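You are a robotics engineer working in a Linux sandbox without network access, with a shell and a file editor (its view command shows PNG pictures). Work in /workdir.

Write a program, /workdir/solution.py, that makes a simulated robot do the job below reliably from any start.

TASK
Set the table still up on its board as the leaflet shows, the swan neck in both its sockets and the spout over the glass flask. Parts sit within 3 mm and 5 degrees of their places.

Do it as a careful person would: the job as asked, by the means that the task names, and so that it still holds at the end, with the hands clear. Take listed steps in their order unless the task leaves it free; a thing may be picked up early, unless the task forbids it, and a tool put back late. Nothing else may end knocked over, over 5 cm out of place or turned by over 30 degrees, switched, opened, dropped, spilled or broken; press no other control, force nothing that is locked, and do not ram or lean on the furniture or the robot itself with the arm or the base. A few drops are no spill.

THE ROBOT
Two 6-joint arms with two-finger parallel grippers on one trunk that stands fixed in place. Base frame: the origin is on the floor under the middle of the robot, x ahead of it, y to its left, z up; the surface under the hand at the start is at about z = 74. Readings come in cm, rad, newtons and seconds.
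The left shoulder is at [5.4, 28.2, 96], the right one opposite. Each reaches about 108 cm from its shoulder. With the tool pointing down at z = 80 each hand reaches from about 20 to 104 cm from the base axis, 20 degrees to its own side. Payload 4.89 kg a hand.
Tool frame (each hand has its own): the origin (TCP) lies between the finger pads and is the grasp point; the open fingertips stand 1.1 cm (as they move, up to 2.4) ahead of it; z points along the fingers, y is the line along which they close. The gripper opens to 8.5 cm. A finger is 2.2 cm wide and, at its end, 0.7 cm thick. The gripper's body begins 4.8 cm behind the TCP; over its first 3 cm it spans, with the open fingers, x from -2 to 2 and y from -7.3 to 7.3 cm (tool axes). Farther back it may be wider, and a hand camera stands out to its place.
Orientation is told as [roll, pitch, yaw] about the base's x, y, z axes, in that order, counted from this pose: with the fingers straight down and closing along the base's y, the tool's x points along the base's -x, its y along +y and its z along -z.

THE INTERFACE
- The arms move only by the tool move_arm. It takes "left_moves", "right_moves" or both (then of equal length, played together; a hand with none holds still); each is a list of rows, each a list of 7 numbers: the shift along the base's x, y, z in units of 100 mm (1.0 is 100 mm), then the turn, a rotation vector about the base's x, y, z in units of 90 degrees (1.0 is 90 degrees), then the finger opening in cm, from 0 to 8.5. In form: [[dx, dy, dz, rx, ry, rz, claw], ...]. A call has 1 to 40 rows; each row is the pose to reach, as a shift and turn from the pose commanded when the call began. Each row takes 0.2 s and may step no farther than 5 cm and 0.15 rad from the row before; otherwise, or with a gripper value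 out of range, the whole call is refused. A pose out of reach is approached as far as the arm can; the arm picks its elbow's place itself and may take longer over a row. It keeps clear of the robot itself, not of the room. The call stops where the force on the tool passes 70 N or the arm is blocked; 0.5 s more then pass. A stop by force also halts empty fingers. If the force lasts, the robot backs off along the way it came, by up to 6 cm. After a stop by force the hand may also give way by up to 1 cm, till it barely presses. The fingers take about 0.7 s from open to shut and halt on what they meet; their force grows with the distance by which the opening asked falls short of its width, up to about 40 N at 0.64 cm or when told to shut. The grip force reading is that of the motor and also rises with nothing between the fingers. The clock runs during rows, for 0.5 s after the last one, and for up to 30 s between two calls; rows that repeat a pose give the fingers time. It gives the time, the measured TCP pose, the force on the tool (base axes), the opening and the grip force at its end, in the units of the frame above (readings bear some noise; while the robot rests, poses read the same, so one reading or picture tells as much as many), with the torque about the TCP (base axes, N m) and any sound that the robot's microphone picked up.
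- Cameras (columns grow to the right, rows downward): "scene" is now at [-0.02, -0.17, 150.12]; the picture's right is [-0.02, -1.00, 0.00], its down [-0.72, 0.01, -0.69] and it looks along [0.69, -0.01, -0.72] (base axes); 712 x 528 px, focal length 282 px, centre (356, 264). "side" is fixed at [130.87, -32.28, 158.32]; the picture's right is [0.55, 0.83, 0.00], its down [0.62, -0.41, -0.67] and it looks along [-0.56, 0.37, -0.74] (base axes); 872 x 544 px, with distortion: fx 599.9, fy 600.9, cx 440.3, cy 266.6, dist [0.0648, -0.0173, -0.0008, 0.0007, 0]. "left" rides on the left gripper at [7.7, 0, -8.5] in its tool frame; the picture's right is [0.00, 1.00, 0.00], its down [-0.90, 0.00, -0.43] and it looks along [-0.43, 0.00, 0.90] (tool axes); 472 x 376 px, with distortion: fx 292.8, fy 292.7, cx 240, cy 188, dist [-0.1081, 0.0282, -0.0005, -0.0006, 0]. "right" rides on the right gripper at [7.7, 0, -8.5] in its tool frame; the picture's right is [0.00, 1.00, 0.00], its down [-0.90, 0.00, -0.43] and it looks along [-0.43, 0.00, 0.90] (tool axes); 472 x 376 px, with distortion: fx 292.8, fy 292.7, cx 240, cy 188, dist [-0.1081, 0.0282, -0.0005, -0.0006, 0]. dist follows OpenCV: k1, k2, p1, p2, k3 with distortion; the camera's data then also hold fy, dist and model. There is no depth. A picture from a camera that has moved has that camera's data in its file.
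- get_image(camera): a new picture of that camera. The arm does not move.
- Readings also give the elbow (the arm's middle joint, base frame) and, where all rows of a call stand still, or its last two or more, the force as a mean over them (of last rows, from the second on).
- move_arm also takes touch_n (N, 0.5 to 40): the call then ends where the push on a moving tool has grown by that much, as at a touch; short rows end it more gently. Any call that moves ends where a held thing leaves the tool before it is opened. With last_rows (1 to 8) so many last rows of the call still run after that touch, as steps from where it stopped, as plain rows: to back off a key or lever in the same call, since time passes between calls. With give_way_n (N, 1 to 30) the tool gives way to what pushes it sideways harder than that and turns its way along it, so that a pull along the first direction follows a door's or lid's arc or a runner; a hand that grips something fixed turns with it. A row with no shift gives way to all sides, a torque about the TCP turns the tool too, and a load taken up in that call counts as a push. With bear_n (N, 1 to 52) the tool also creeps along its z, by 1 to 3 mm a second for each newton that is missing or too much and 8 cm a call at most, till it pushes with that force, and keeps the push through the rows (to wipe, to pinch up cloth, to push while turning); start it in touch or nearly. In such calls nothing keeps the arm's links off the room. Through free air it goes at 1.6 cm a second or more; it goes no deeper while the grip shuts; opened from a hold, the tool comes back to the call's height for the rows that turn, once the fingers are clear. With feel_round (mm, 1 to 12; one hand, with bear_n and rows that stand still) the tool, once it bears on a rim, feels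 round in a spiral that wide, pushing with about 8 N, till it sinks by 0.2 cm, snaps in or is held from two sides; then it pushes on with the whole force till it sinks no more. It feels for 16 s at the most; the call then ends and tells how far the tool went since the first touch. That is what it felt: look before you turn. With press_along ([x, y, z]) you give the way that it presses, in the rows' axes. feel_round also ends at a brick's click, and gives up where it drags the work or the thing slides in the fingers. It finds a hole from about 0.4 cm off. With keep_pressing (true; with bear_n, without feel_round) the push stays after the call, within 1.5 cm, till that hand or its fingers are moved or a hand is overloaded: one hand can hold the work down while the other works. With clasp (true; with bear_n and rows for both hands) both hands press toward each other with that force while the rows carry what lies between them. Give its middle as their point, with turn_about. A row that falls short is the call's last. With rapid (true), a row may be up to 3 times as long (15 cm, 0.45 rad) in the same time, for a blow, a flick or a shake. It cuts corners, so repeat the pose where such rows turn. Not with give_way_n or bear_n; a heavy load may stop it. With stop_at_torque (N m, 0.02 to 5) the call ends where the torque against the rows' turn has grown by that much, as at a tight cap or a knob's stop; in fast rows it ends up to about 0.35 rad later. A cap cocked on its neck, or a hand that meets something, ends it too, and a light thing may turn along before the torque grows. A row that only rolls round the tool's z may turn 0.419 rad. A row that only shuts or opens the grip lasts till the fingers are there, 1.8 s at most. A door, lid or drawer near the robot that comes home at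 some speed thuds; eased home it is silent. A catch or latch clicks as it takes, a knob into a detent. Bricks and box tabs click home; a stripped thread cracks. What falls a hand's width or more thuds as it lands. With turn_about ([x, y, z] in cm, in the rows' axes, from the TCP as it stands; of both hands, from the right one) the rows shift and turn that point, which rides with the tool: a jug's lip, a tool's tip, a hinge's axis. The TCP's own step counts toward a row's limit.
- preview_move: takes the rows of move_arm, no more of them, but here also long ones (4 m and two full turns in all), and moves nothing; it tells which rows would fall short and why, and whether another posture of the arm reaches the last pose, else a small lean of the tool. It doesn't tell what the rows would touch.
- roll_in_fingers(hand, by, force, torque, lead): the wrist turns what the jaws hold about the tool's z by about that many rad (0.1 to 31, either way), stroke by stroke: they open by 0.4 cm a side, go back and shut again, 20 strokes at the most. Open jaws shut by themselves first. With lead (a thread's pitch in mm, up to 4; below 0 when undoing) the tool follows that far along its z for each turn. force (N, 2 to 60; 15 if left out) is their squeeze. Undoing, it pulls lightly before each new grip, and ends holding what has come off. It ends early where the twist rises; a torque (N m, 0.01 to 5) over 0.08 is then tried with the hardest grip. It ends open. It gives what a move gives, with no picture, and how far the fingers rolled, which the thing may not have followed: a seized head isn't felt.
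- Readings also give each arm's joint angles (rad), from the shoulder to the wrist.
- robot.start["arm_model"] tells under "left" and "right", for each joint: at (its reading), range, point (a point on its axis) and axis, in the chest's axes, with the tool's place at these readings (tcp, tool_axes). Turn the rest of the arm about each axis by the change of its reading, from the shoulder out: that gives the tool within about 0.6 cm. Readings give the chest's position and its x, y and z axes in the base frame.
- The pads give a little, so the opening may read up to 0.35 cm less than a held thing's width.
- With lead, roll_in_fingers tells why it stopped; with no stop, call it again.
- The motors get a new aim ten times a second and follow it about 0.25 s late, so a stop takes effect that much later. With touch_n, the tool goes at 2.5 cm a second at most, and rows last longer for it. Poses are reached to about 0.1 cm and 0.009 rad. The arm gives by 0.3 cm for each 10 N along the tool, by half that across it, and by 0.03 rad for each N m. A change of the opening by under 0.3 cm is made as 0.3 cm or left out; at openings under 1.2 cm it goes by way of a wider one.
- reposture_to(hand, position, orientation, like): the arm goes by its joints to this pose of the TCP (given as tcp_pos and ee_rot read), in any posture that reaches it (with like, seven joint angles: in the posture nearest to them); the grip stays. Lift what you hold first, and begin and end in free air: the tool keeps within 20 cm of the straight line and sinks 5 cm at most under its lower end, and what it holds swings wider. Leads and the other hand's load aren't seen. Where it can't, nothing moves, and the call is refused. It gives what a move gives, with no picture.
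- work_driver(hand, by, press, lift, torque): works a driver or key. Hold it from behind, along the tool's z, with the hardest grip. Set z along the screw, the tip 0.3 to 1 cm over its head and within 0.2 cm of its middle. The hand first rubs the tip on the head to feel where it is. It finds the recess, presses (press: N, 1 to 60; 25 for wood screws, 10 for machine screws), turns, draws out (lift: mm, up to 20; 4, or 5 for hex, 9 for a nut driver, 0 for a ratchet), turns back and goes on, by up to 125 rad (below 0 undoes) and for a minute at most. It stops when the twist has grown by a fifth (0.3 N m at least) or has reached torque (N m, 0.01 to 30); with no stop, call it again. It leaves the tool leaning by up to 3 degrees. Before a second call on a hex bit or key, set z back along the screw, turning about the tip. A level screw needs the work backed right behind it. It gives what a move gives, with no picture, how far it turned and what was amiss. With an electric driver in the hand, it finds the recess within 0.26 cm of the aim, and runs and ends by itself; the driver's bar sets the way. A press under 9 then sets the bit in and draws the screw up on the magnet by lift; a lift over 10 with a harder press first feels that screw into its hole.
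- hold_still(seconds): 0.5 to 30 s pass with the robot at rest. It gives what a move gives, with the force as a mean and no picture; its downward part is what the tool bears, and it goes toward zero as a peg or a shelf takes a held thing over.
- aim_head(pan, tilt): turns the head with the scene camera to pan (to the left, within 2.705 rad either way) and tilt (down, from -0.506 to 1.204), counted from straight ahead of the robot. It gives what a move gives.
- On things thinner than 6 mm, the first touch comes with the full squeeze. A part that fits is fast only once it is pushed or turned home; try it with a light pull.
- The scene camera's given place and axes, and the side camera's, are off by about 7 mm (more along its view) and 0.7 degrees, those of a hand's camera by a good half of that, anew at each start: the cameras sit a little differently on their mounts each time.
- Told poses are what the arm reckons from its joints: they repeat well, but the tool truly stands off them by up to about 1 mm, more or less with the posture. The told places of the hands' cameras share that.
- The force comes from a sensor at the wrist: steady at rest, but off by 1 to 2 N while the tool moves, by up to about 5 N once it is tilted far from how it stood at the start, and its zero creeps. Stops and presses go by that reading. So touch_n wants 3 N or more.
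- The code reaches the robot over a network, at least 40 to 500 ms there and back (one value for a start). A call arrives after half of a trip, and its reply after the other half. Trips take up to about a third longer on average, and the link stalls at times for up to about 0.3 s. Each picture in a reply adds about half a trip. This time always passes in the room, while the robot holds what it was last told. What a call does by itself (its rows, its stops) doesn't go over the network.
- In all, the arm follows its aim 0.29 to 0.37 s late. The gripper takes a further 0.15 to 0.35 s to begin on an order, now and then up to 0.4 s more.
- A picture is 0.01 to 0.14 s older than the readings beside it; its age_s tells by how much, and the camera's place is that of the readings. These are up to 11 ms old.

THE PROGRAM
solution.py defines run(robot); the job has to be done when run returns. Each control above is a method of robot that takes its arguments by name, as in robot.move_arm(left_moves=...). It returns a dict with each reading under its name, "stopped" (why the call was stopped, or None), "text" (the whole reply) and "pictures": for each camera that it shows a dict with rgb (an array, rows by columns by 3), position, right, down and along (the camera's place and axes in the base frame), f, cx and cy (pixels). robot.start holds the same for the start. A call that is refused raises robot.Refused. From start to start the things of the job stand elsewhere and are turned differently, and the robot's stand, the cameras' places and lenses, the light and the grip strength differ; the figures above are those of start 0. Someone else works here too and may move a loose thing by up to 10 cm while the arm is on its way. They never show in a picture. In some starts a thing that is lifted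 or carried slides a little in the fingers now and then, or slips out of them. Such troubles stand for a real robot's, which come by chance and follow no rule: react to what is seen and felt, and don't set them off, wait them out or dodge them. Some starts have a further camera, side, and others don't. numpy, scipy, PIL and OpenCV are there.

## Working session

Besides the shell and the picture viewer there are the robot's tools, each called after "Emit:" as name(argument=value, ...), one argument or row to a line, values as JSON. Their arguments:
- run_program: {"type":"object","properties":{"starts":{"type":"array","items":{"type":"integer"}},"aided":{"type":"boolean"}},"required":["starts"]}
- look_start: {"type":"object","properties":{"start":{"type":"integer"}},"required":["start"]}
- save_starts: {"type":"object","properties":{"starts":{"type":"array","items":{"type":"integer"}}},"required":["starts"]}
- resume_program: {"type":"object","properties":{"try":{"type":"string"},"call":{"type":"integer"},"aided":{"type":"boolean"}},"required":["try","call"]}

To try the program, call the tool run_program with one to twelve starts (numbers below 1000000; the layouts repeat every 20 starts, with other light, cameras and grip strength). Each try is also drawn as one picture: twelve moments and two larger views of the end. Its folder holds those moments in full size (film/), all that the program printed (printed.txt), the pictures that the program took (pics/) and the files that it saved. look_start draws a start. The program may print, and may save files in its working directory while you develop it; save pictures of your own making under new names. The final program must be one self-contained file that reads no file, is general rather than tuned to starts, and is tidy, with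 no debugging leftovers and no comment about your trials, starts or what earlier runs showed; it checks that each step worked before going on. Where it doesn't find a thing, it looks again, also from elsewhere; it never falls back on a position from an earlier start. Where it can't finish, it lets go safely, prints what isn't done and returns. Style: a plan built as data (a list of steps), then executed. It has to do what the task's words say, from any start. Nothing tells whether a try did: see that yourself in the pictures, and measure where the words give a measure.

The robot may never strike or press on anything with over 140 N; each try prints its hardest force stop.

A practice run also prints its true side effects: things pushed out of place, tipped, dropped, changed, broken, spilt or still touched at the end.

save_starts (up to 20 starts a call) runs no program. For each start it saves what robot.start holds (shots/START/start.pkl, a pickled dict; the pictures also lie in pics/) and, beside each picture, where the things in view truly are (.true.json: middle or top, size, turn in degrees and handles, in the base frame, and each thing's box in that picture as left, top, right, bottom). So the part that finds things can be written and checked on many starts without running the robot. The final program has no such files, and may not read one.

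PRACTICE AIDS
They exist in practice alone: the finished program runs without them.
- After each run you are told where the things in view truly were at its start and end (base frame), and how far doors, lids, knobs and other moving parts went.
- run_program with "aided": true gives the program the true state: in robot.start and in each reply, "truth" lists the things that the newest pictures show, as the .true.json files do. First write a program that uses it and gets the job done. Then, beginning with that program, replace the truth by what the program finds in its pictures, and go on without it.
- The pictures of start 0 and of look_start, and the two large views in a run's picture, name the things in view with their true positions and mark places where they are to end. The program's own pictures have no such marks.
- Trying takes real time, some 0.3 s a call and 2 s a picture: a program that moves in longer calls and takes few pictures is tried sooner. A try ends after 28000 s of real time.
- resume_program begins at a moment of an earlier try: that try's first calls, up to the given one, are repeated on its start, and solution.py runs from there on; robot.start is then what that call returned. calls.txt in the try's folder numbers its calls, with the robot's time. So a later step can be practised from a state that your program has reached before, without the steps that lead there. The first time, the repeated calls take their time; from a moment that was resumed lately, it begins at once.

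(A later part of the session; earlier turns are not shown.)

```bash
cd /workdir; cat src/g_job.py
```

```text
# ---------------------------------------------------------------- the plan

# seat: where the part ends, in the board's frame. on: what it is lined up with.
# hover: the height from which it is let down. aside: how far along the board it stays off until then.
# caught: the height over its seat below which the part is surely inside what takes it.
Step = namedtuple("Step", "part seat on hover aside caught")

PLAN = [
    Step("burner", (-8, 0, 1.8), ("board",), 2.0, 0, 0.25),
    Step("trivet", (-8, 0, 1.8), ("board",), 2.0, 0, 0.3),
    Step("boiler", (-8, 0, 5.7), ("trivet",), 2.5, 0, 0.35),
    Step("sieve", (-8, 0, 11.1), ("boiler",), 3.2, 0, 0.6),
    Step("column", (-8, 0, 11.7), ("boiler",), 2.5, 0, 0.5),
    Step("dome", (-8, 0, 15.7), ("column",), 2.5, 0, 0.5),
    Step("flask", (11, 0, 1.8), ("board",), 0.7, 0.7, 0.25),
    Step("cooler", (5, 0, 7.8), ("board",), 2.5, 0, 0.25),
    Step("neck", (-1.5, 0, 15.6), ("dome", "cooler"), 2.7, 0, 0.5),
]
STEPS = {step.part: step for step in PLAN}
PARTS = list(STEPS)
MOST_SHIFT, MOST_TURN = 0.3, np.radians(5)

# Where each hand looks from: beyond the table's near edge, to its own side, and its yaw in degrees.
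SURVEYS = [[(12, 42, 0), (12, 14, 0), (36, 12, 0), (24, 8, 90), (32, 26, 160), (36, 42, 0), (24, 48, -90)],
           [(6, 30, -40), (6, 4, 30), (24, 4, -40), (18, 24, 60), (20, 36, 130), (44, 24, 40), (40, 40, -50)]]
SURVEY_Z = 108.0

# Shifts along and across the fingers and turns about the vertical, tried three at a time where a part won't go in.
NUDGES = [[(0, 0, 0), (0.3, 0, 0), (-0.3, 0, 0)], [(0, 0, 0), (0, 0.25, 0), (0, -0.25, 0)],
          [(0, 0, 0), (0, 0, 0.035), (0, 0, -0.035)]]
# How far a part may have slid down and turned in the fingers, and its play about such a guess.
SLIDES, TWISTS = (0, 0.4, 0.8, 1.2, 1.6), (-0.1, -0.05, 0, 0.05, 0.1)
USUAL_PLAY = (0.1, 0.04, 0.4, 0.005, 0.03, 0.005)
PLAY = {"trivet": (0.15, 0.1, 0.4, 0.03, 0.05, 0.08), "cooler": (0.1, 0.04, 0.4, 0.005, 0.03, 0.08)}
MOST_TRIES, MOST_REPEATS = 8, 4


class Load:
    """A part in an arm's fingers; `held` is its pose in the tool's frame, `source` the pose it was taken from."""

    def __init__(self, arm, name, frame, view, things):
        self.arm, self.name, self.held = arm, name, inverse(arm.tool) @ frame
        self.source, self.things, self.slid = frame, things, False
        self.remember(view)

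    @property
    def frame(self):
        return self.arm.tool @ self.held

    @property
    def balls(self):
        points = skin_of({self.name: self.held})[::3]
        return np.c_[points, np.full(len(points), 0.2)]

    def measure(self, views, guesses, reaches=CLOSE):
        """The best match of the part in the views, fitted from guesses of its pose in the tool's frame."""
        name, tool, matches = self.name, self.arm.tool, []
        pivot = pose((*self.frame[:2, 3], top_of(name, self.frame) - 1)) @ self.arm.across
        leeway = Leeway(pivot, np.array(PLAY.get(name, USUAL_PLAY)))
        for guess in guesses:
            things = {**self.things, name: tool @ guess}
            things.update(fit(views, things, {name: leeway}, reaches))
            matches.append(match(views, things, name))
        best = max(matches, key=lambda found: found.edges)
        return best._replace(frame=inverse(tool) @ best.frame)

    def measure_slid(self, views):
        return self.measure(views, [inverse(self.arm.tool) @ raised(self.frame, -slide) for slide in SLIDES], WIDE)

    def remember(self, view):
        """Keeps how the part shows in the hand's own camera while its pose is known."""
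        self.seen = self.measure([view], [self.held])

    def follow_slide(self, view):
        """Tells whether the part has moved in the fingers, and corrects its pose if so."""
        seen, other = self.measure([view], [self.held]), self.measure_slid([view])
        seen = other if other.edges > 1.14 * seen.edges else seen
        if self.name in PLAY:
            other = self.measure([view], [seen.frame @ spun(twist) for twist in TWISTS])
            seen = other if other.edges > 1.03 * seen.edges else seen
        slide = seen.frame @ inverse(self.seen.frame)
        points, normals, *_ = view.edges(self.name, {self.name: view.tool @ self.seen.frame}, 1.5)
        shifts = view.project(carry(view.tool @ slide @ inverse(view.tool), points)) - view.project(points)
        if np.percentile(np.abs((shifts * normals).sum(1)), 98) < 4:
            return False
        self.held, self.seen, self.slid = slide @ self.held, seen, True
        return True


class Job:
    def __init__(self, robot):
        self.robot = robot
        self.arms = [Arm(robot, hand) for hand in HANDS]
        self.cameras = {name: Camera() for name in (*HANDS, "scene")}
        self.surveys = itertools.cycle(SURVEYS)
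        self.things, self.sights, self.missing, self.done = {}, {}, {}, []
        self.tries, self.troubles = Counter(), Counter()
        self.table = self.load = None

    # ------------------------------------------------------------ moving

    def other(self, arm):
        return self.arms[arm is self.arms[0]]

    def travel(self, arm, tool):
        self.park(self.other(arm))
        way = Space(self.things, self.table).way(arm, arm.drawn_in(tool), self.load.balls if self.load else ())
        if way is None:
            raise Trouble("there is no clear way")
        if not arm.follow(way):
            raise Trouble("the arm did not arrive")

    def park(self, arm):
        tool = tool_pose((38, 62 * arm.side, 112))
        if gap_xy(arm.aim, tool) > 3:
            arm.rise_to(SURVEY_Z)
            arm.swing(tool, 8.5)

    # ------------------------------------------------------------ looking

    def look(self, arm):
        picture = self.robot.get_image(camera=arm.hand)["pictures"][arm.hand]
        return View(picture, self.cameras[arm.hand], arm.tool, arm.opening)

    def sweep(self):
        """Pictures of the whole table from the head and both hands."""
        for arm in self.arms:
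            self.park(arm)
        views = [View(self.robot.get_image(camera="scene")["pictures"]["scene"], self.cameras["scene"])]
        near, stations = Chart(views).table()[0, 0], next(self.surveys)
        for arm in self.arms:
            for ahead, aside, yaw in stations:
                arm.swing(tool_pose((near + ahead, aside * arm.side, SURVEY_Z), np.radians(yaw) * arm.side))
                views.append(self.look(arm))
            self.park(arm)
        return views

    def look_round(self, spot):
        """Pictures of a spot from three sides."""
        arm = min(self.arms, key=lambda one: np.linalg.norm(one.foot[:2] - spot[:2]) - 20 * (one.aim[2, 3] < SURVEY_Z))
        self.park(self.other(arm))
        heading, views = np.arctan2(*(spot - arm.foot)[1::-1]), []
        height = max(TABLE_Z + 24, spot[2] + 14, *[top_of(name, self.things[name]) + 6 for name in self.done])
        for yaw in heading + np.radians([0, 80, -80]):
            tool = tool_pose((*(spot[:2] - 6 * np.array([np.cos(yaw), np.sin(yaw)])), height), yaw)
            with suppress(Trouble):
                self.travel(arm, tool)
            arm.set_claw(8.5)
            views.append(self.look(arm))
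        return views

    def survey(self):
        views = []
        for _ in SURVEYS:
            views += self.sweep()
            self.things = recognise(views, PARTS)
            if all(name in self.things for name in ("board", *PARTS)):
                break
        self.table = Chart(views).table()
        for name, frame in self.things.items():
            self.sights[name] = best_views([view for view in views if view.tool is not None], frame[:3, 3], 3)
        self.missing = {name: None for name in ("board", *PARTS) if name not in self.things}

    def miss(self, name):
        """Notes that a thing has to be looked for before anything else is done."""
        self.missing[name] = self.things[name][:3, 3]
        if name in self.done:
            self.done.remove(name)

    def refind(self, name, view, most=1.5):
        """Measures a thing anew where it was."""
        before, others = self.things[name], without(self.things, name)
        found = settled([view], others, name, [before])
        off = apart(name, found.frame, before)
        if off > most or not borne_out([view], {**others, name: found.frame}, name, 0.33):
            self.miss(name)
            raise Trouble(f"the {name} is not where it was")
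        self.sights[name] = (self.sights[name][-5:] if off < 0.5 else []) + [view]
        start = before if off < 0.5 else found.frame
        self.things.update(fit(self.sights[name], {**others, name: start}, {name: standing(name, start)}, CLOSE))

    def search(self, name):
        """Looks for a thing round the spot where it was last, then all over the table."""
        spot, found, views = self.missing[name], {}, []
        if spot is not None:
            views = self.look_round(spot)
            found = self.at_seat(name, spot, views) or self.locate(name, views, spot[:2] - 30, spot[:2] + 30)
        if name not in found:
            views = self.sweep()[1:]
            found = self.locate(name, views)
        if name not in found:
            raise Trouble(f"the {name} is nowhere to be seen")
        if name == "board":
            found.update({part: found[name] @ inverse(self.things[name]) @ self.things[part] for part in self.done})
        self.things.update(found)
        if name == "cooler":
            self.things[name] = aim_spout(views, self.things, found[name])
        self.sights[name] = best_views(views, found[name][:3, 3], 3)
        del self.missing[name]
        if name in STEPS and self.misfit(STEPS[name]) < 0.85 + 0.1 * self.tries[name]:
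            self.done.append(name)

    def locate(self, name, views, *bounds):
        """Finds a thing standing clear of the others, or else a part as it has fallen."""
        chart, others = Chart(views, *bounds), without(self.things, *self.missing)
        if name == "board":
            return identify(chart, without(others, *self.done), [name], least=0.15)
        found = identify_neck(chart, without(others, "rest")) if name == "neck" else identify(chart, others, [name], 0.45)
        if name not in found:
            found.update(identify_fallen(Chart(views, *bounds, on_wood=True), {**others, **found}, name))
        return found

    def at_seat(self, name, spot, views):
        """Finds a part that was last near its seat there, and measures the board in the same views."""
        board = self.things.get("board")
        if name not in STEPS or gap_xy(pose(spot), board @ pose(STEPS[name].seat)) > 4:
            return {}
        seat, others = pose(STEPS[name].seat), without(self.things, name)
        found = fit(views, {**others, name: board @ seat}, {"board": standing("board", board, 0.3, 0.02)})
        seen = find_seated(views, {**others, **found}, name, [found["board"] @ seat])
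        return {**found, name: seen.frame} if min(seen.edges, seen.crown) > 0.3 else {}

    def misfit(self, step):
        """How far a part is from its seat, as a share of what is allowed."""
        off, fold = inverse(self.things["board"] @ pose(step.seat)) @ self.things[step.part], KINDS[step.part].fold
        turn = np.hypot(wrapped(yaw_of(off), 2 * np.pi / fold) if fold else 0, lean_of(off))
        return max(np.linalg.norm(off[:3, 3]) / MOST_SHIFT, turn / MOST_TURN)

    def show(self):
        """Lets the other hand's camera measure the held part from its side."""
        arm, helper = self.load.arm, self.other(self.load.arm)
        yaw = np.radians(55) * arm.side
        spot = raised(free_spots(self.table, self.things, self.load.name)[0], 12)
        self.travel(arm, self.easiest([spot @ spun(yaw + turn) for turn in (np.pi / 2, -np.pi / 2)]))
        place = carry(self.load.frame, SHAPES[self.load.name].middle) + carry(spun(yaw), (-18, 0, 17))
        helper.swing(tool_pose(place, yaw, np.radians(43)))
        views = [self.look(arm), self.look(helper)]
        self.park(helper)
        self.load.held = self.load.measure(views, [self.load.measure_slid(views[1:]).frame]).frame
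        self.load.remember(views[0])

    # ------------------------------------------------------------ handling

    def goal(self, step):
        """A part's seat: between where the board has it and where the parts that take it stand."""
        goal = self.things["board"] @ pose(step.seat)
        if step.on != ("board",):
            middles = np.array([self.things[name][:2, 3] for name in step.on])
            goal[:2, 3] += 0.6 * (middles.mean(0) - goal[:2, 3])
            if len(middles) == 2:
                goal = goal @ spun(0.6 * wrapped(np.arctan2(*(middles[1] - middles[0])[::-1]) - yaw_of(goal)))
        return goal

    def lifts(self, step):
        """The ways into and out of a part's seat, as shifts from it."""
        heights = np.r_[np.linspace(0, step.hover, 3), step.hover + np.array([0.8, 1.6, 2.4, 3.5])]
        straight = heights[:, None] * UP
        return np.r_[straight, straight[2:] + step.aside * self.things["board"][:3, 0]] if step.aside else straight

    def approach(self, step):
        """Brings a hand over the part and makes sure of the part's place. Gives the move, and if it is the last."""
        name = step.part
        move, last = next_move(self.arms, self.table, self.things, name, self.goal(step), self.lifts(step))
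        if move is None:
            self.miss(name)
            raise Trouble(f"no grip brings the {name} to its place")
        hold = inverse(self.things[name]) @ move.take
        for clear in (4.9,) if toppled(self.things[name]) else (15.4, 4.9):
            take = self.things[name] @ hold
            self.travel(move.arm, raised(take, top_of(name, self.things[name]) + clear - take[2, 3]))
            self.refind(name, self.look(move.arm))
        return move._replace(take=self.things[name] @ hold), last

    def take(self, name, move):
        arm = move.arm
        arm.go(raised(move.take, arm.aim[2, 3] - move.take[2, 3]), move.width + OPEN_TO_TAKE)
        above = arm.aim
        try:
            if not arm.go(move.take, step=0.5, touch_n=5):
                raise Trouble(f"the fingers met something at the {name}")
            self.refind(name, self.look(arm), 0.6)
            arm.set_claw(0)
            if abs(arm.opening - move.width) > 0.45:
                raise Trouble(f"the fingers missed the {name}")
        except Trouble:
            arm.set_claw(move.width + OPEN_TO_TAKE)
            arm.go(above, step=1)
            self.miss(name)
            raise
        view, frame = self.look(arm), self.things.pop(name)
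        turns = name in ("trivet", "neck") or toppled(frame)
        squeeze = Leeway(pose(arm.tool[:3, 3]) @ arm.across, np.array([0.01, 0.2, 0, 0, 0, 0.08 * turns]))
        reaches = (15, 12, *WIDE) if name == "trivet" or toppled(frame) else CLOSE
        frame = fit([view], {**self.things, name: frame}, {name: squeeze}, reaches)[name]
        self.load, arm.gripped = Load(arm, name, frame, view, self.things), arm.opening
        if not arm.go(raised(arm.aim, 2), step=0.6):
            raise Trouble(f"the {name} does not come up")

    def easiest(self, frames):
        """Of the tool poses that have the held part at one of these poses, the safest, or else the last."""
        arm, tools = self.load.arm, np.array(frames) @ inverse(self.load.held)
        ways = np.stack([pose(lift) @ tools for lift in STRAIGHT], 1)
        risks = Space(self.things, self.table).risks(arm, ways, [round(arm.opening + OPEN_TO_LEAVE, 1)])
        costs = strains(arm, ways) + risks
        return tools[costs.argmin() if np.isfinite(costs).any() else -1]

    def tool_for(self, goal, move):
        """The tool pose that has the held part at the goal, turned as the move meant it."""
        turn, fold = yaw_of(move.leave @ self.load.held) - yaw_of(goal), KINDS[self.load.name].fold
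        turn -= wrapped(turn, 2 * np.pi / fold) if fold else 0
        return goal @ spun(turn) @ inverse(self.load.held)

    def line_up(self, step):
        """Measures the held part and what it goes on in one picture. Tells whether the part has slid."""
        view = self.look(self.load.arm)
        slid = self.load.follow_slide(view)
        things = {**self.things, step.part: self.load.frame}
        leeways = {name: standing(name, things[name], 0.4, 0.02) for name in ("board", *step.on)}
        for name, frame in fit([view], things, leeways, CLOSE).items():
            found = match([view], {**things, name: frame}, name)
            if found.points > 60 and found.edges < 0.2:
                self.miss(name)
                raise Trouble(f"the {name} is not where it was")
            self.things[name] = between(things[name], frame, 0.6 if apart(name, frame, things[name]) < 0.4 else 1)
        return slid

    def lower(self, tool):
        """Lets the part down till it rests, and presses it home if that is above the tool pose."""
        arm = self.load.arm
        arm.follow(line(arm.aim, raised(tool, -0.8), 0.12, eased=False), touch_n=4)
        arm.rest()
        for _ in range(5):
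            before = arm.tool[2, 3]
            if before < tool[2, 3] + 0.12:
                break
            arm.follow([arm.aim] * 10, bear_n=5, give_way_n=1.5, press_along=[0, 0, -1])
            if arm.tool[2, 3] > before - 0.04:
                break

    def let_go(self, frame):
        """Opens the fingers on a part that rests at this pose, and lifts the hand off it."""
        arm, name = self.load.arm, self.load.name
        opening, self.load, arm.gripped = arm.gripped + OPEN_TO_LEAVE, None, None
        self.things[name], self.sights[name] = frame, []
        arm.set_claw(opening)
        arm.rise_to(top_of(name, frame) + 5, 1.2)

    def hover(self, step, move, nudge):
        """Brings the part over its seat. Gives the tool pose that seats it."""
        arm, aside = move.arm, pose(step.aside * self.things["board"][:3, 0])
        for _ in range(5):
            if gap_xy(self.load.frame, self.goal(step)) > 3:
                self.travel(arm, aside @ raised(self.tool_for(self.goal(step), move), step.hover))
            if self.line_up(step) and step.part == "neck":
                self.show()
                continue
            tool = self.tool_for(pose(carry(arm.across, (*nudge[:2], 0))) @ self.goal(step) @ spun(nudge[2]), move)
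            off = gap_xy(tool, arm.tool)
            arm.go(raised(tool, step.hover), step=0.5)
            if off < 0.15:
                return tool
        raise Trouble(f"the {step.part} does not stay over its seat")

    def seat(self, step, move):
        arm, load = move.arm, self.load
        for nudge in NUDGES[(self.tries[step.part] - 1) % len(NUDGES)]:
            self.lower(self.hover(step, move, nudge))
            slid = load.follow_slide(self.look(arm))
            high = (load.frame - self.goal(step))[2, 3]
            if -0.45 < high < step.caught:
                self.let_go(set_upright(load.frame, self.goal(step)[2, 3]))
                return self.inspect(step, arm, load.slid or abs(high) > 0.18 or step.part == "neck")
            arm.go(raised(arm.aim, step.hover - min(high, 1)), step=0.5)
            if slid and step.part == "neck":
                self.show()
        raise Trouble(f"the {step.part} does not go in")

    def inspect(self, step, arm, doubtful):
        """Counts a part as done if one picture leaves no doubt; else it is to be looked at from all sides."""
        name, view = step.part, self.look(arm)
        self.things.update(fit([view], self.things, {name: standing(name, self.things[name], 0.2, 0.03)}, CLOSE))
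        if doubtful or self.misfit(step) > 0.75 or not borne_out([view], self.things, name, 0.35):
            self.miss(name)
        else:
            self.done.append(name)

    def put_down(self, frames):
        """Sets the held part down at the safest of these poses, to be looked at anew."""
        load, tool = self.load, self.easiest(frames)
        self.travel(load.arm, raised(tool, 2.5))
        self.lower(tool)
        self.let_go(load.frame)
        self.miss(load.name)

    def unload(self):
        """Empties the hand after a step has gone wrong."""
        load = self.load
        if load.arm.lost_hold:
            self.let_go(load.frame)
            self.missing[load.name] = self.things.pop(load.name)[:3, 3] * [1, 1, 0] + UP * TABLE_Z
        else:
            self.put_down([*places_aside(self.table, self.things, load.name), load.source])

    # ------------------------------------------------------------ the whole job

    def do(self, step):
        move, last = self.approach(step)
        self.take(step.part, move)
        if last:
            self.seat(step, move)
        else:
            self.put_down([move.goal])

    def review(self):
        """Looks the finished still over, and counts no part as done that plainly doesn't show at its seat."""
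        views = self.look_round(self.things["board"][:3, 3])
        for name in list(self.done):
            seen = match(views, self.things, name)
            if seen.points > 150 and seen.edges < 0.2:
                self.done.remove(name)

    def advance(self):
        """Does what is due next. Tells whether there is more to do."""
        step = next((step for step in PLAN if step.part not in self.done), None)
        if self.load:
            self.unload()
        elif self.missing:
            self.search("board" if "board" in self.missing else next(iter(self.missing)))
        elif step and self.tries[step.part] < MOST_TRIES:
            self.tries[step.part] += 1
            self.do(step)
        else:
            return False
        return True

    def work(self):
        """Goes through the plan, and on after troubles unless the same one keeps coming back."""
        self.survey()
        while max(self.troubles.values(), default=0) < MOST_REPEATS:
            try:
                if not self.advance():
                    return self.review()
            except (Trouble, self.robot.Refused) as trouble:
                print(f"Setback: {trouble}.")
                self.troubles[len(self.done), str(trouble)] += 1

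    def wind_up(self):
        """Empties the hands, takes them out of the way and tells what is not done."""
        with suppress(Trouble, self.robot.Refused):
            if self.load:
                self.unload()
        if load := self.load:
            load.arm.gripped, drop = load.arm.opening, skin_of({load.name: load.frame})[:, 2].min() - TABLE_Z
            with suppress(Trouble):
                self.lower(raised(load.arm.aim, -drop))
            self.let_go(load.frame)
        for arm in self.arms:
            self.park(arm)
        undone = [name for name in PARTS if name not in self.done]
        print(f"Not in place: {', '.join(undone)}." if undone else "The still is set up.")


def run(robot):
    job = Job(robot)
    try:
        job.work()
    except Exception as error:
        print(f"Stopped by {error!r}.")
    job.wind_up()
```

```bash
cd /workdir; cat src/a_geom.py src/b_shape.py src/c_things.py
```

```text
import itertools
from collections import Counter, namedtuple
from contextlib import suppress
from functools import cached_property, lru_cache

import cv2
import numpy as np
from scipy import ndimage
from scipy.interpolate import PchipInterpolator
from scipy.linalg import block_diag
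from scipy.spatial import ConvexHull, cKDTree
from scipy.spatial.transform import Rotation

# Lengths are in cm, angles in rad. A pose is a 4 x 4 matrix.

TABLE_Z = 74.0
UP = np.array([0.0, 0.0, 1.0])
HANDS = ("left", "right")


def pose(place=(0, 0, 0), turn=(0, 0, 0)):
    frame = np.eye(4)
    frame[:3, :3] = Rotation.from_rotvec(turn).as_matrix()
    frame[:3, 3] = place
    return frame


def spun(angle):
    return pose(turn=UP * angle)


def raised(frame, height):
    return pose(UP * height) @ frame


def inverse(frame):
    back = np.eye(4)
    back[:3, :3] = frame[:3, :3].T
    back[:3, 3] = -frame[:3, :3].T @ frame[:3, 3]
    return back


def carry(frame, points):
    return np.asarray(points, float) @ frame[:3, :3].T + frame[:3, 3]


def unit(vectors):
    return vectors / np.maximum(np.linalg.norm(vectors, axis=-1, keepdims=True), 1e-9)


def turn_between(first, second):
    return Rotation.from_matrix(second[:3, :3] @ first[:3, :3].T).as_rotvec()


def between(first, second, share):
    frame = pose(turn=share * turn_between(first, second)) @ first
    frame[:3, 3] = first[:3, 3] + share * (second - first)[:3, 3]
    return frame


def yaw_of(frame):
    return np.arctan2(frame[1, 0], frame[0, 0])


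def lean_of(frame):
    return np.arccos(np.clip(frame[2, 2], -1, 1))


def set_upright(frame, height):
    return pose((*frame[:2, 3], height), UP * yaw_of(frame))


def wrapped(angle, period=2 * np.pi):
    return (angle + period / 2) % period - period / 2


def gap_xy(first, second):
    return np.linalg.norm(first[:2, 3] - second[:2, 3])


# ---------------------------------------------------------------- shapes

GRAIN = 0.16
SECTION_CELL = 0.02
TABLE, METAL, IRON, WOOD, GLASS, PAPER, UNSEEN = range(7)


def count(length, least=2):
    return max(least, int(length / GRAIN + 1.63))


def spline(knots, least):
    """Evenly spaced points on a smooth curve through the knots, and its directions there."""
    knots = np.array(knots, float)
    way = np.r_[0, np.cumsum(np.linalg.norm(np.diff(knots, axis=0), axis=1))]
    curve, marks = PchipInterpolator(way, knots), np.linspace(0, way[-1], count(way[-1], least))
    return curve(marks), unit(curve(marks, 1))


def bent(corners, radius):
    """A path through the corners with its bends rounded."""
    corners = np.array(corners, float)
    path = [corners[0]]
    for before, corner, after in zip(corners, corners[1:], corners[2:]):
        start, end = corner + unit(before - corner) * radius, corner + unit(after - corner) * radius
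        path.append((path[-1] + start) / 2)
        path += [(1 - t) ** 2 * start + 2 * t * (1 - t) * corner + t * t * end for t in np.linspace(0, 1, 7)]
    return path + [(path[-1] + corners[-1]) / 2, corners[-1]]


def thinned(points, cell):
    """Indices of one point in each cell of a grid."""
    cells = np.floor(points / cell).astype(np.int64)
    return np.unique(cells @ 4099 ** np.arange(points.shape[1]), return_index=True)[1]


def ray_spans(points, eye, low, high):
    """Where the rays from points to eye enter and leave a box."""
    ways = unit(eye - points) + 1e-12
    a, b = (low - points) / ways, (high - points) / ways
    near = np.maximum(np.minimum(a, b).max(1), 0)
    far = np.minimum(np.maximum(a, b).min(1), np.linalg.norm(eye - points, axis=1))
    return near, far


class Shape:
    """A rigid thing: points on its skin, its sharp edges, and solids that block the view."""

    def __init__(self):
        self.patches, self.solids = [], []
        self.creases = [(*np.zeros((3, 0, 3)), np.zeros(0, int))]

    def patch(self, points, normals, stuff):
        self.patches.append((points, np.broadcast_to(normals, points.shape), stuff))

    def crease(self, points, along, away, stuff):
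        self.creases.append((points, 0 * points + along, 0 * points + away, np.full(len(points), stuff)))

    def lathe(self, stuff, *runs, at=(0, 0, 0)):
        """Turns a profile about z. Its runs of (r, z) go anticlockwise and meet at sharp edges."""
        curves = [spline(run, 3 * len(run) - 4) for run in runs]
        profile = np.concatenate([line for line, _ in curves])
        (reach, top), bottom = profile.max(0), profile[:, 1].min()
        angles = np.linspace(0, 2 * np.pi, count(2 * np.pi * reach, 33))
        out = np.stack([np.cos(angles), np.sin(angles), 0 * angles], -1)
        corners = {}
        for run, (line, ahead) in zip(runs, curves):
            normal = ahead[:, ::-1] * [1, -1]
            self.patch(at + line[:, None, :1] * out + line[:, None, 1:] * UP,
                       normal[:, None, :1] * out + normal[:, None, 1:] * UP, stuff)
            for end in (0, -1):
                corners.setdefault(tuple(run[end]), []).append(normal[end])
        for (r, z), normals in corners.items():
            if r > 0 and len(normals) > 1 and normals[0] @ normals[1] < 0.9:
                away = unit(normals[0] + normals[1])
                self.crease(at + r * out + z * UP, np.cross(UP, out), away[0] * out + away[1] * UP, stuff)
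        cells = np.round((profile - [0, bottom]) / SECTION_CELL).astype(np.int32)
        section = cv2.fillPoly(np.zeros(cells.max(0)[::-1] + 2, np.uint8), [cells], 1)

        def inside(spots):
            local = spots - at
            radii = np.minimum(np.hypot(local[..., 0], local[..., 1]) / SECTION_CELL + 0.5, section.shape[1] - 1)
            return section[((local[..., 2] - bottom) / SECTION_CELL).astype(int), radii.astype(int)] > 0

        if stuff not in (GLASS, UNSEEN):
            self.solids.append((np.add(at, (-reach, -reach, bottom)), np.add(at, (reach, reach, top)), inside))
        return self

    def faceted(self, stuff, *corners, at=(0, 0, 0)):
        return self.lathe(stuff, *zip(corners, corners[1:]), at=at)

    def hoop(self, stuff, radius, thickness, at):
        angles = np.linspace(-np.pi / 2, 1.5 * np.pi - 0.01, 13)
        return self.lathe(stuff, np.c_[radius + thickness * np.cos(angles), thickness * np.sin(angles)], at=at)

    def tube(self, stuff, radius, path, side=(0, 1, 0)):
        """A round bar along a flat path; side is the normal of the path's plane."""
        line, ahead = spline(path, 2 * len(path))
        angles = np.linspace(0, 2 * np.pi, 25)[:, None]
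        normals = np.cos(angles) * np.cross(ahead, side)[:, None] + np.sin(angles) * side
        self.patch(line[:, None] + radius * normals, normals, stuff)
        tree = cKDTree(line)
        self.solids.append((line.min(0) - radius, line.max(0) + radius,
                            lambda spots: tree.query(spots, distance_upper_bound=radius)[0] < radius))
        return self

    def block(self, stuff, low, high):
        ends, axes = np.array([low, high], float), np.eye(3)
        marks = [np.linspace(a, b, count((b - a) * 0.6))[:, None] for a, b in zip(low, high)]
        for (i, j, k), a in itertools.product(((0, 1, 2), (1, 2, 0), (2, 0, 1)), (0, 1)):
            face = (marks[j] * axes[j])[:, None] + marks[k] * axes[k] + ends[a, i] * axes[i]
            self.patch(face, (2 * a - 1) * axes[i], stuff)
            for b in (0, 1):
                line = marks[k] * axes[k] + ends[a, i] * axes[i] + ends[b, j] * axes[j]
                away = unit((2 * a - 1) * axes[i] + (2 * b - 1) * axes[j])
                self.crease(line, axes[k], away, stuff)
        self.solids.append((ends[0], ends[1], None))
        return self

    def done(self):
        pairs, first = [], 0
        for points, _, _ in self.patches:
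            index = first + np.arange(points[..., 0].size).reshape(points.shape[:2])
            first += index.size
            pairs += [np.c_[index[1:].ravel(), index[:-1].ravel()], np.c_[index[:, 1:].ravel(), index[:, :-1].ravel()]]
        self.pairs = np.concatenate(pairs)
        self.points = np.concatenate([points.reshape(-1, 3) for points, _, _ in self.patches])
        self.normals = np.concatenate([normals.reshape(-1, 3) for _, normals, _ in self.patches])
        self.stuff = np.concatenate([np.full(points[..., 0].size, stuff) for points, _, stuff in self.patches])
        self.sharp = [np.concatenate(column) for column in zip(*self.creases)]
        self.middle = (self.points.min(0) + self.points.max(0)) / 2
        self.radius = np.linalg.norm(self.points - self.middle, axis=1).max()
        self.fine = thinned(self.points, 0.22)
        self.sparse = thinned(np.c_[self.points, self.normals * 0.3], 0.45)
        few = self.points[self.sparse]
        self.weights = 1 / cKDTree(few).query_ball_point(few, 2.0, return_length=True)
        return self

    def edges(self, eye):
        """Points on the outline and sharp edges as seen from eye, with their directions, outward sides and stuffs."""
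        facing = np.einsum("ij,ij->i", self.normals, eye - self.points)
        a, b = self.pairs[(facing[self.pairs[:, 0]] > 0) != (facing[self.pairs[:, 1]] > 0)].T
        share = (facing[a] / (facing[a] - facing[b]))[:, None]
        points = self.points[a] + share * (self.points[b] - self.points[a])
        normals = unit(self.normals[a] + share * (self.normals[b] - self.normals[a]))
        smooth = points, unit(np.cross(normals, eye - points)), normals, self.stuff[a]
        return [np.concatenate(pair) for pair in zip(smooth, self.sharp)]

    def hides(self, points, eye):
        hidden = np.zeros(len(points), bool)
        for low, high, inside in self.solids:
            near, far = ray_spans(points, eye, low, high)
            passing = np.flatnonzero((far > near) & ~hidden)
            if inside is None:
                hidden[passing] = True
            elif len(passing):
                way = np.minimum(near[passing, None] + np.arange(0, (far - near)[passing].max(), 0.1), far[passing, None])
                spots = points[passing, None] + way[..., None] * unit(eye - points[passing])[:, None]
                hidden[passing] = inside(spots).any(1)
        return hidden




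# ---------------------------------------------------------------- the things of the job

LEGS = [(4.5 * np.cos(a), 4.5 * np.sin(a), 0) for a in np.radians([90, 210, 330])]
NECK_ENDS = ((-6.5, 0, 4.7), (6.5, 0, 0))
NECK_RUN = ((-6.49, 0, 9.25), (6.49, 0, 5.13))
NECK_ON_REST, BOARD_TOP = 1.4, 1.56


def burner_shape():
    return Shape().faceted(METAL, (0, 0), (2.21, 0), (2.21, 1.87), (1.5, 2.46), (0.61, 2.55), (0.61, 2.98),
                           (0.37, 2.98), (0.37, 3.4), (0, 3.4))


def trivet_shape():
    shape = Shape().faceted(IRON, (4.01, 3.48), (4.96, 3.48), (4.96, 4.41), (4.01, 4.29), (4.01, 3.48))
    for leg in LEGS:
        shape.faceted(IRON, (0, 0), (0.26, 0), (0.26, 3.48), at=leg)
    return shape


def boiler_shape():
    return Shape().lathe(
        METAL, [(0, 0), (3.3, 0)],
        [(3.3, 0), (4.33, 0.5), (4.72, 1.1), (5.01, 2), (4.95, 2.9), (4.65, 3.7), (4.11, 4.5), (2.91, 5.48)],
        [(2.91, 5.48), (2.91, 7)], [(2.91, 7), (2.63, 7)], [(2.63, 7), (2.63, 5.4)],
        [(2.63, 5.4), (2.16, 5.4), (2.26, 5), (4.5, 2.5), (3, 0.3), (0, 0.3)])


def sieve_shape():
    return Shape().lathe(METAL, [(0, 0), (2.4, 0), (2.5, 0.18), (2.4, 0.37), (0.23, 0.37)],
                         [(0.23, 0.37), (0.23, 1.8)], [(0.23, 1.8), (0.66, 2.19)], [(0.66, 2.19), (0.66, 3.29)],
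                         [(0.66, 3.29), (0, 3.5)])


def column_shape():
    return Shape().faceted(METAL, (2.2, 0), (2.43, 0), (2.43, 1.08), (2.9, 1.08), (2.9, 5), (2.58, 5),
                           (2.58, 1.35), (2.2, 1.35), (2.2, 0))


def dome_shape():
    shape = Shape().lathe(
        METAL, [(0, 0), (2.46, 0)], [(2.46, 0), (2.46, 1)],
        [(2.46, 1), (2.91, 1.2), (3.38, 1.8), (3.43, 2.4), (3.09, 3), (2.57, 3.6), (1.09, 4.26), (0, 4.26)])
    return shape.faceted(METAL, (1.14, 4.26), (1.09, 4.26), (1.11, 5.77), (0.77, 5.78), (0.61, 5.56), (0.61, 4.2))


def flask_shape():
    shape = Shape().faceted(GLASS, (0, 0), (1.95, 0), (1.99, 2.32), (1.18, 4.09))
    return shape.faceted(UNSEEN, (1.18, 4.09), (1.21, 4.09), (1.21, 4.69), (1.18, 4.69), (1.18, 4.1))


def spout_shape():
    return Shape().tube(METAL, 0.36, bent([(2.8, 0, 1.49), (5.94, 0, 1.27), (5.94, 0, 0.4)], 0.3))


def cooler_shape():
    shape = spout_shape().faceted(METAL, (0, 0), (2.87, 0), (2.87, 7.7), (2.53, 7.7), (2.53, 0.3), (0, 0.3))
    return shape.faceted(METAL, (1.05, 6.5), (1.05, 8.94), (0.77, 8.94), (0.61, 8.71), (0.61, 6.5))


def neck_shape():
    high, low = (np.add(end, 1.5 * UP) for end in NECK_ENDS)
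    shape = Shape().tube(METAL, 0.49, bent([high, *NECK_RUN, low], 1.56))
    for end in NECK_ENDS:
        shape.faceted(METAL, (0, 0), (0.45, 0), (0.45, 1.2), (0.9, 1.2), (0.9, 1.44), (0.49, 1.75), (0, 1.75), at=end)
    return shape


def rest_shape():
    shape = Shape().block(WOOD, (-8.7, -2.8, 0), (8.7, 2.8, 1.03))
    for x, top in ((-6.5, 7.2), (6.5, 2.46)):
        shape.faceted(WOOD, (0, 1.03), (1.36, 1.03), (1.36, top), (0, top), at=(x, 0, 0))
    return shape


def board_shape():
    shape = Shape().block(WOOD, (-14.5, -6.5, 0), (14.5, 6.5, 1.56))
    shape.hoop(METAL, 2.41, 0.18, (-8, 0, 1.82)).hoop(METAL, 2.23, 0.18, (11, 0, 1.82))
    for leg in LEGS:
        shape.lathe(METAL, [(0.34, 1.56), (0.8, 1.56)], [(0.8, 1.56), (0.8, 2.35)],
                    [(0.8, 2.35), (0.54, 2.35), (0.34, 2.15), (0.34, 1.57)], at=np.add(leg, (-8, 0, 0)))
    shape.faceted(WOOD, (0, 1.56), (2.61, 1.56), (2.61, 2.25), (1.44, 3.04), (1.44, 6.3), (3.28, 7.1), (3.28, 7.75),
                  (0, 7.75), at=(5, 0, 0))
    shape.faceted(METAL, (3.28, 7.75), (3.28, 8.18), (2.95, 8.18), (2.95, 7.75), (2.92, 7.75), at=(5, 0, 0))
    for side in (-1, 1):
        tine = [(8.7, side * 0.68, 7.3), (8.7, side * 0.68, 9.45), (8.7, side * 1.03, 10.2)]
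        shape.tube(METAL, 0.13, bent(tine, 0.2), (1, 0, 0))
    return shape


def leaflet_shape():
    """The sheet leans back from its foot line, with bare table before it and its stand behind it."""
    foot, slope = np.array([0, -9.65, 0]), np.array([0, 0.454, 0.891])
    across, up = np.linspace(-21, 21, 43)[:, None, None] * [1, 0, 0], np.linspace(0, 29.7, 31)[:, None]
    shape = Shape()
    shape.patch(foot + across + up * slope, np.cross([1, 0, 0], slope), PAPER)
    for side in (-1, 1):
        shape.crease(foot + [21 * side, 0, 0] + up * slope, slope, (side, 0, 0), PAPER)
        shape.crease(foot + across[:, 0] + up[-1] * slope * (side > 0), (1, 0, 0), side * slope, PAPER)
    shape.patch(foot + across - up[1:11] * [0, 0.4, 0], UP, TABLE)
    for share in np.linspace(0.1, 0.8, 8):
        shape.patch(foot + 0.75 * across + up * slope * (1 - share) + [0, 19.3 * share, 0], UP, UNSEEN)
    return shape


# A grip closes along the y axis of its frame, on that frame's origin, with the fingertips `depth` beyond it.
Grip = namedtuple("Grip", "frame width depth cost")
# `fold` is how often a thing looks the same in a full turn (0: it is round). `lying` are its grips once it has toppled.
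Kind = namedtuple("Kind", "build fold grips lying", defaults=((), ()))


def trivet_grips():
    return [Grip(spun(azimuth) @ pose((0, 4.5, 3.95)) @ spun(flip), 1.0, 1.7, 0)
            for azimuth in np.radians(range(0, 120, 15)) for flip in (0, np.pi)]


def flask_grips():
    return [Grip(pose((x, 0, 1.45)), 3.9, 0.9, abs(x)) for x in (0, -0.4, 0.4)] + [Grip(pose(UP * 4.4), 2.4, 0.5, 3)]


def cooler_grips(height, depth):
    """Those that let the hand's camera see the spout come first."""
    return [Grip(spun(azimuth) @ pose(UP * height), 5.7, depth, np.interp(np.cos(azimuth), (-0.1, 0.6), (0, 2)))
            for azimuth in np.radians(range(0, 360, 15))]


def neck_grips():
    high, low = np.array(NECK_RUN)
    return [Grip(pose(high + share * (low - high)) @ spun(flip), 1.0, 1.5, 4 * abs(share - 0.47))
            for share in (0.47, 0.35, 0.6) for flip in (0, np.pi)]


def neck_leg_grips():
    return [Grip(pose(np.add(end, UP * 2.8)) @ spun(turn), 1.0, depth, 0.6 - depth)
            for end in NECK_ENDS for turn in (np.pi / 2, -np.pi / 2) for depth in (0.5, 0.1, -0.2)]


def centred(height, width, depth):
    return [Grip(pose(UP * height), width, depth, 0)]


KINDS = {
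    "board": Kind(board_shape, 1),
    "leaflet": Kind(leaflet_shape, 1),
    "rest": Kind(rest_shape, 1),
    "spout": Kind(spout_shape, 1),
    "burner": Kind(burner_shape, 0, centred(1.45, 4.4, 0.85), centred(1.3, 4.4, 0.8)),
    "trivet": Kind(trivet_shape, 3, trivet_grips(), trivet_grips()),
    "boiler": Kind(boiler_shape, 0, centred(6.5, 5.8, 0.8), centred(6.4, 5.8, 0.8)),
    "sieve": Kind(sieve_shape, 0, centred(2.75, 1.3, 1.3), centred(2.75, 1.3, 0.6)),
    "column": Kind(column_shape, 0, centred(3.6, 5.8, 1.5), centred(2.9, 5.8, 1.2)),
    "dome": Kind(dome_shape, 0, centred(5.3, 2.2, 0.85), centred(2.3, 6.85, 1.0)),
    "flask": Kind(flask_shape, 0, flask_grips(), centred(1.5, 3.9, 0.8)),
    "cooler": Kind(cooler_shape, 1, cooler_grips(5.8, 1.6), cooler_grips(4.6, 1.0)),
    "neck": Kind(neck_shape, 1, neck_grips(), neck_leg_grips()),
}
SHAPES = {name: kind.build().done() for name, kind in KINDS.items()}
```

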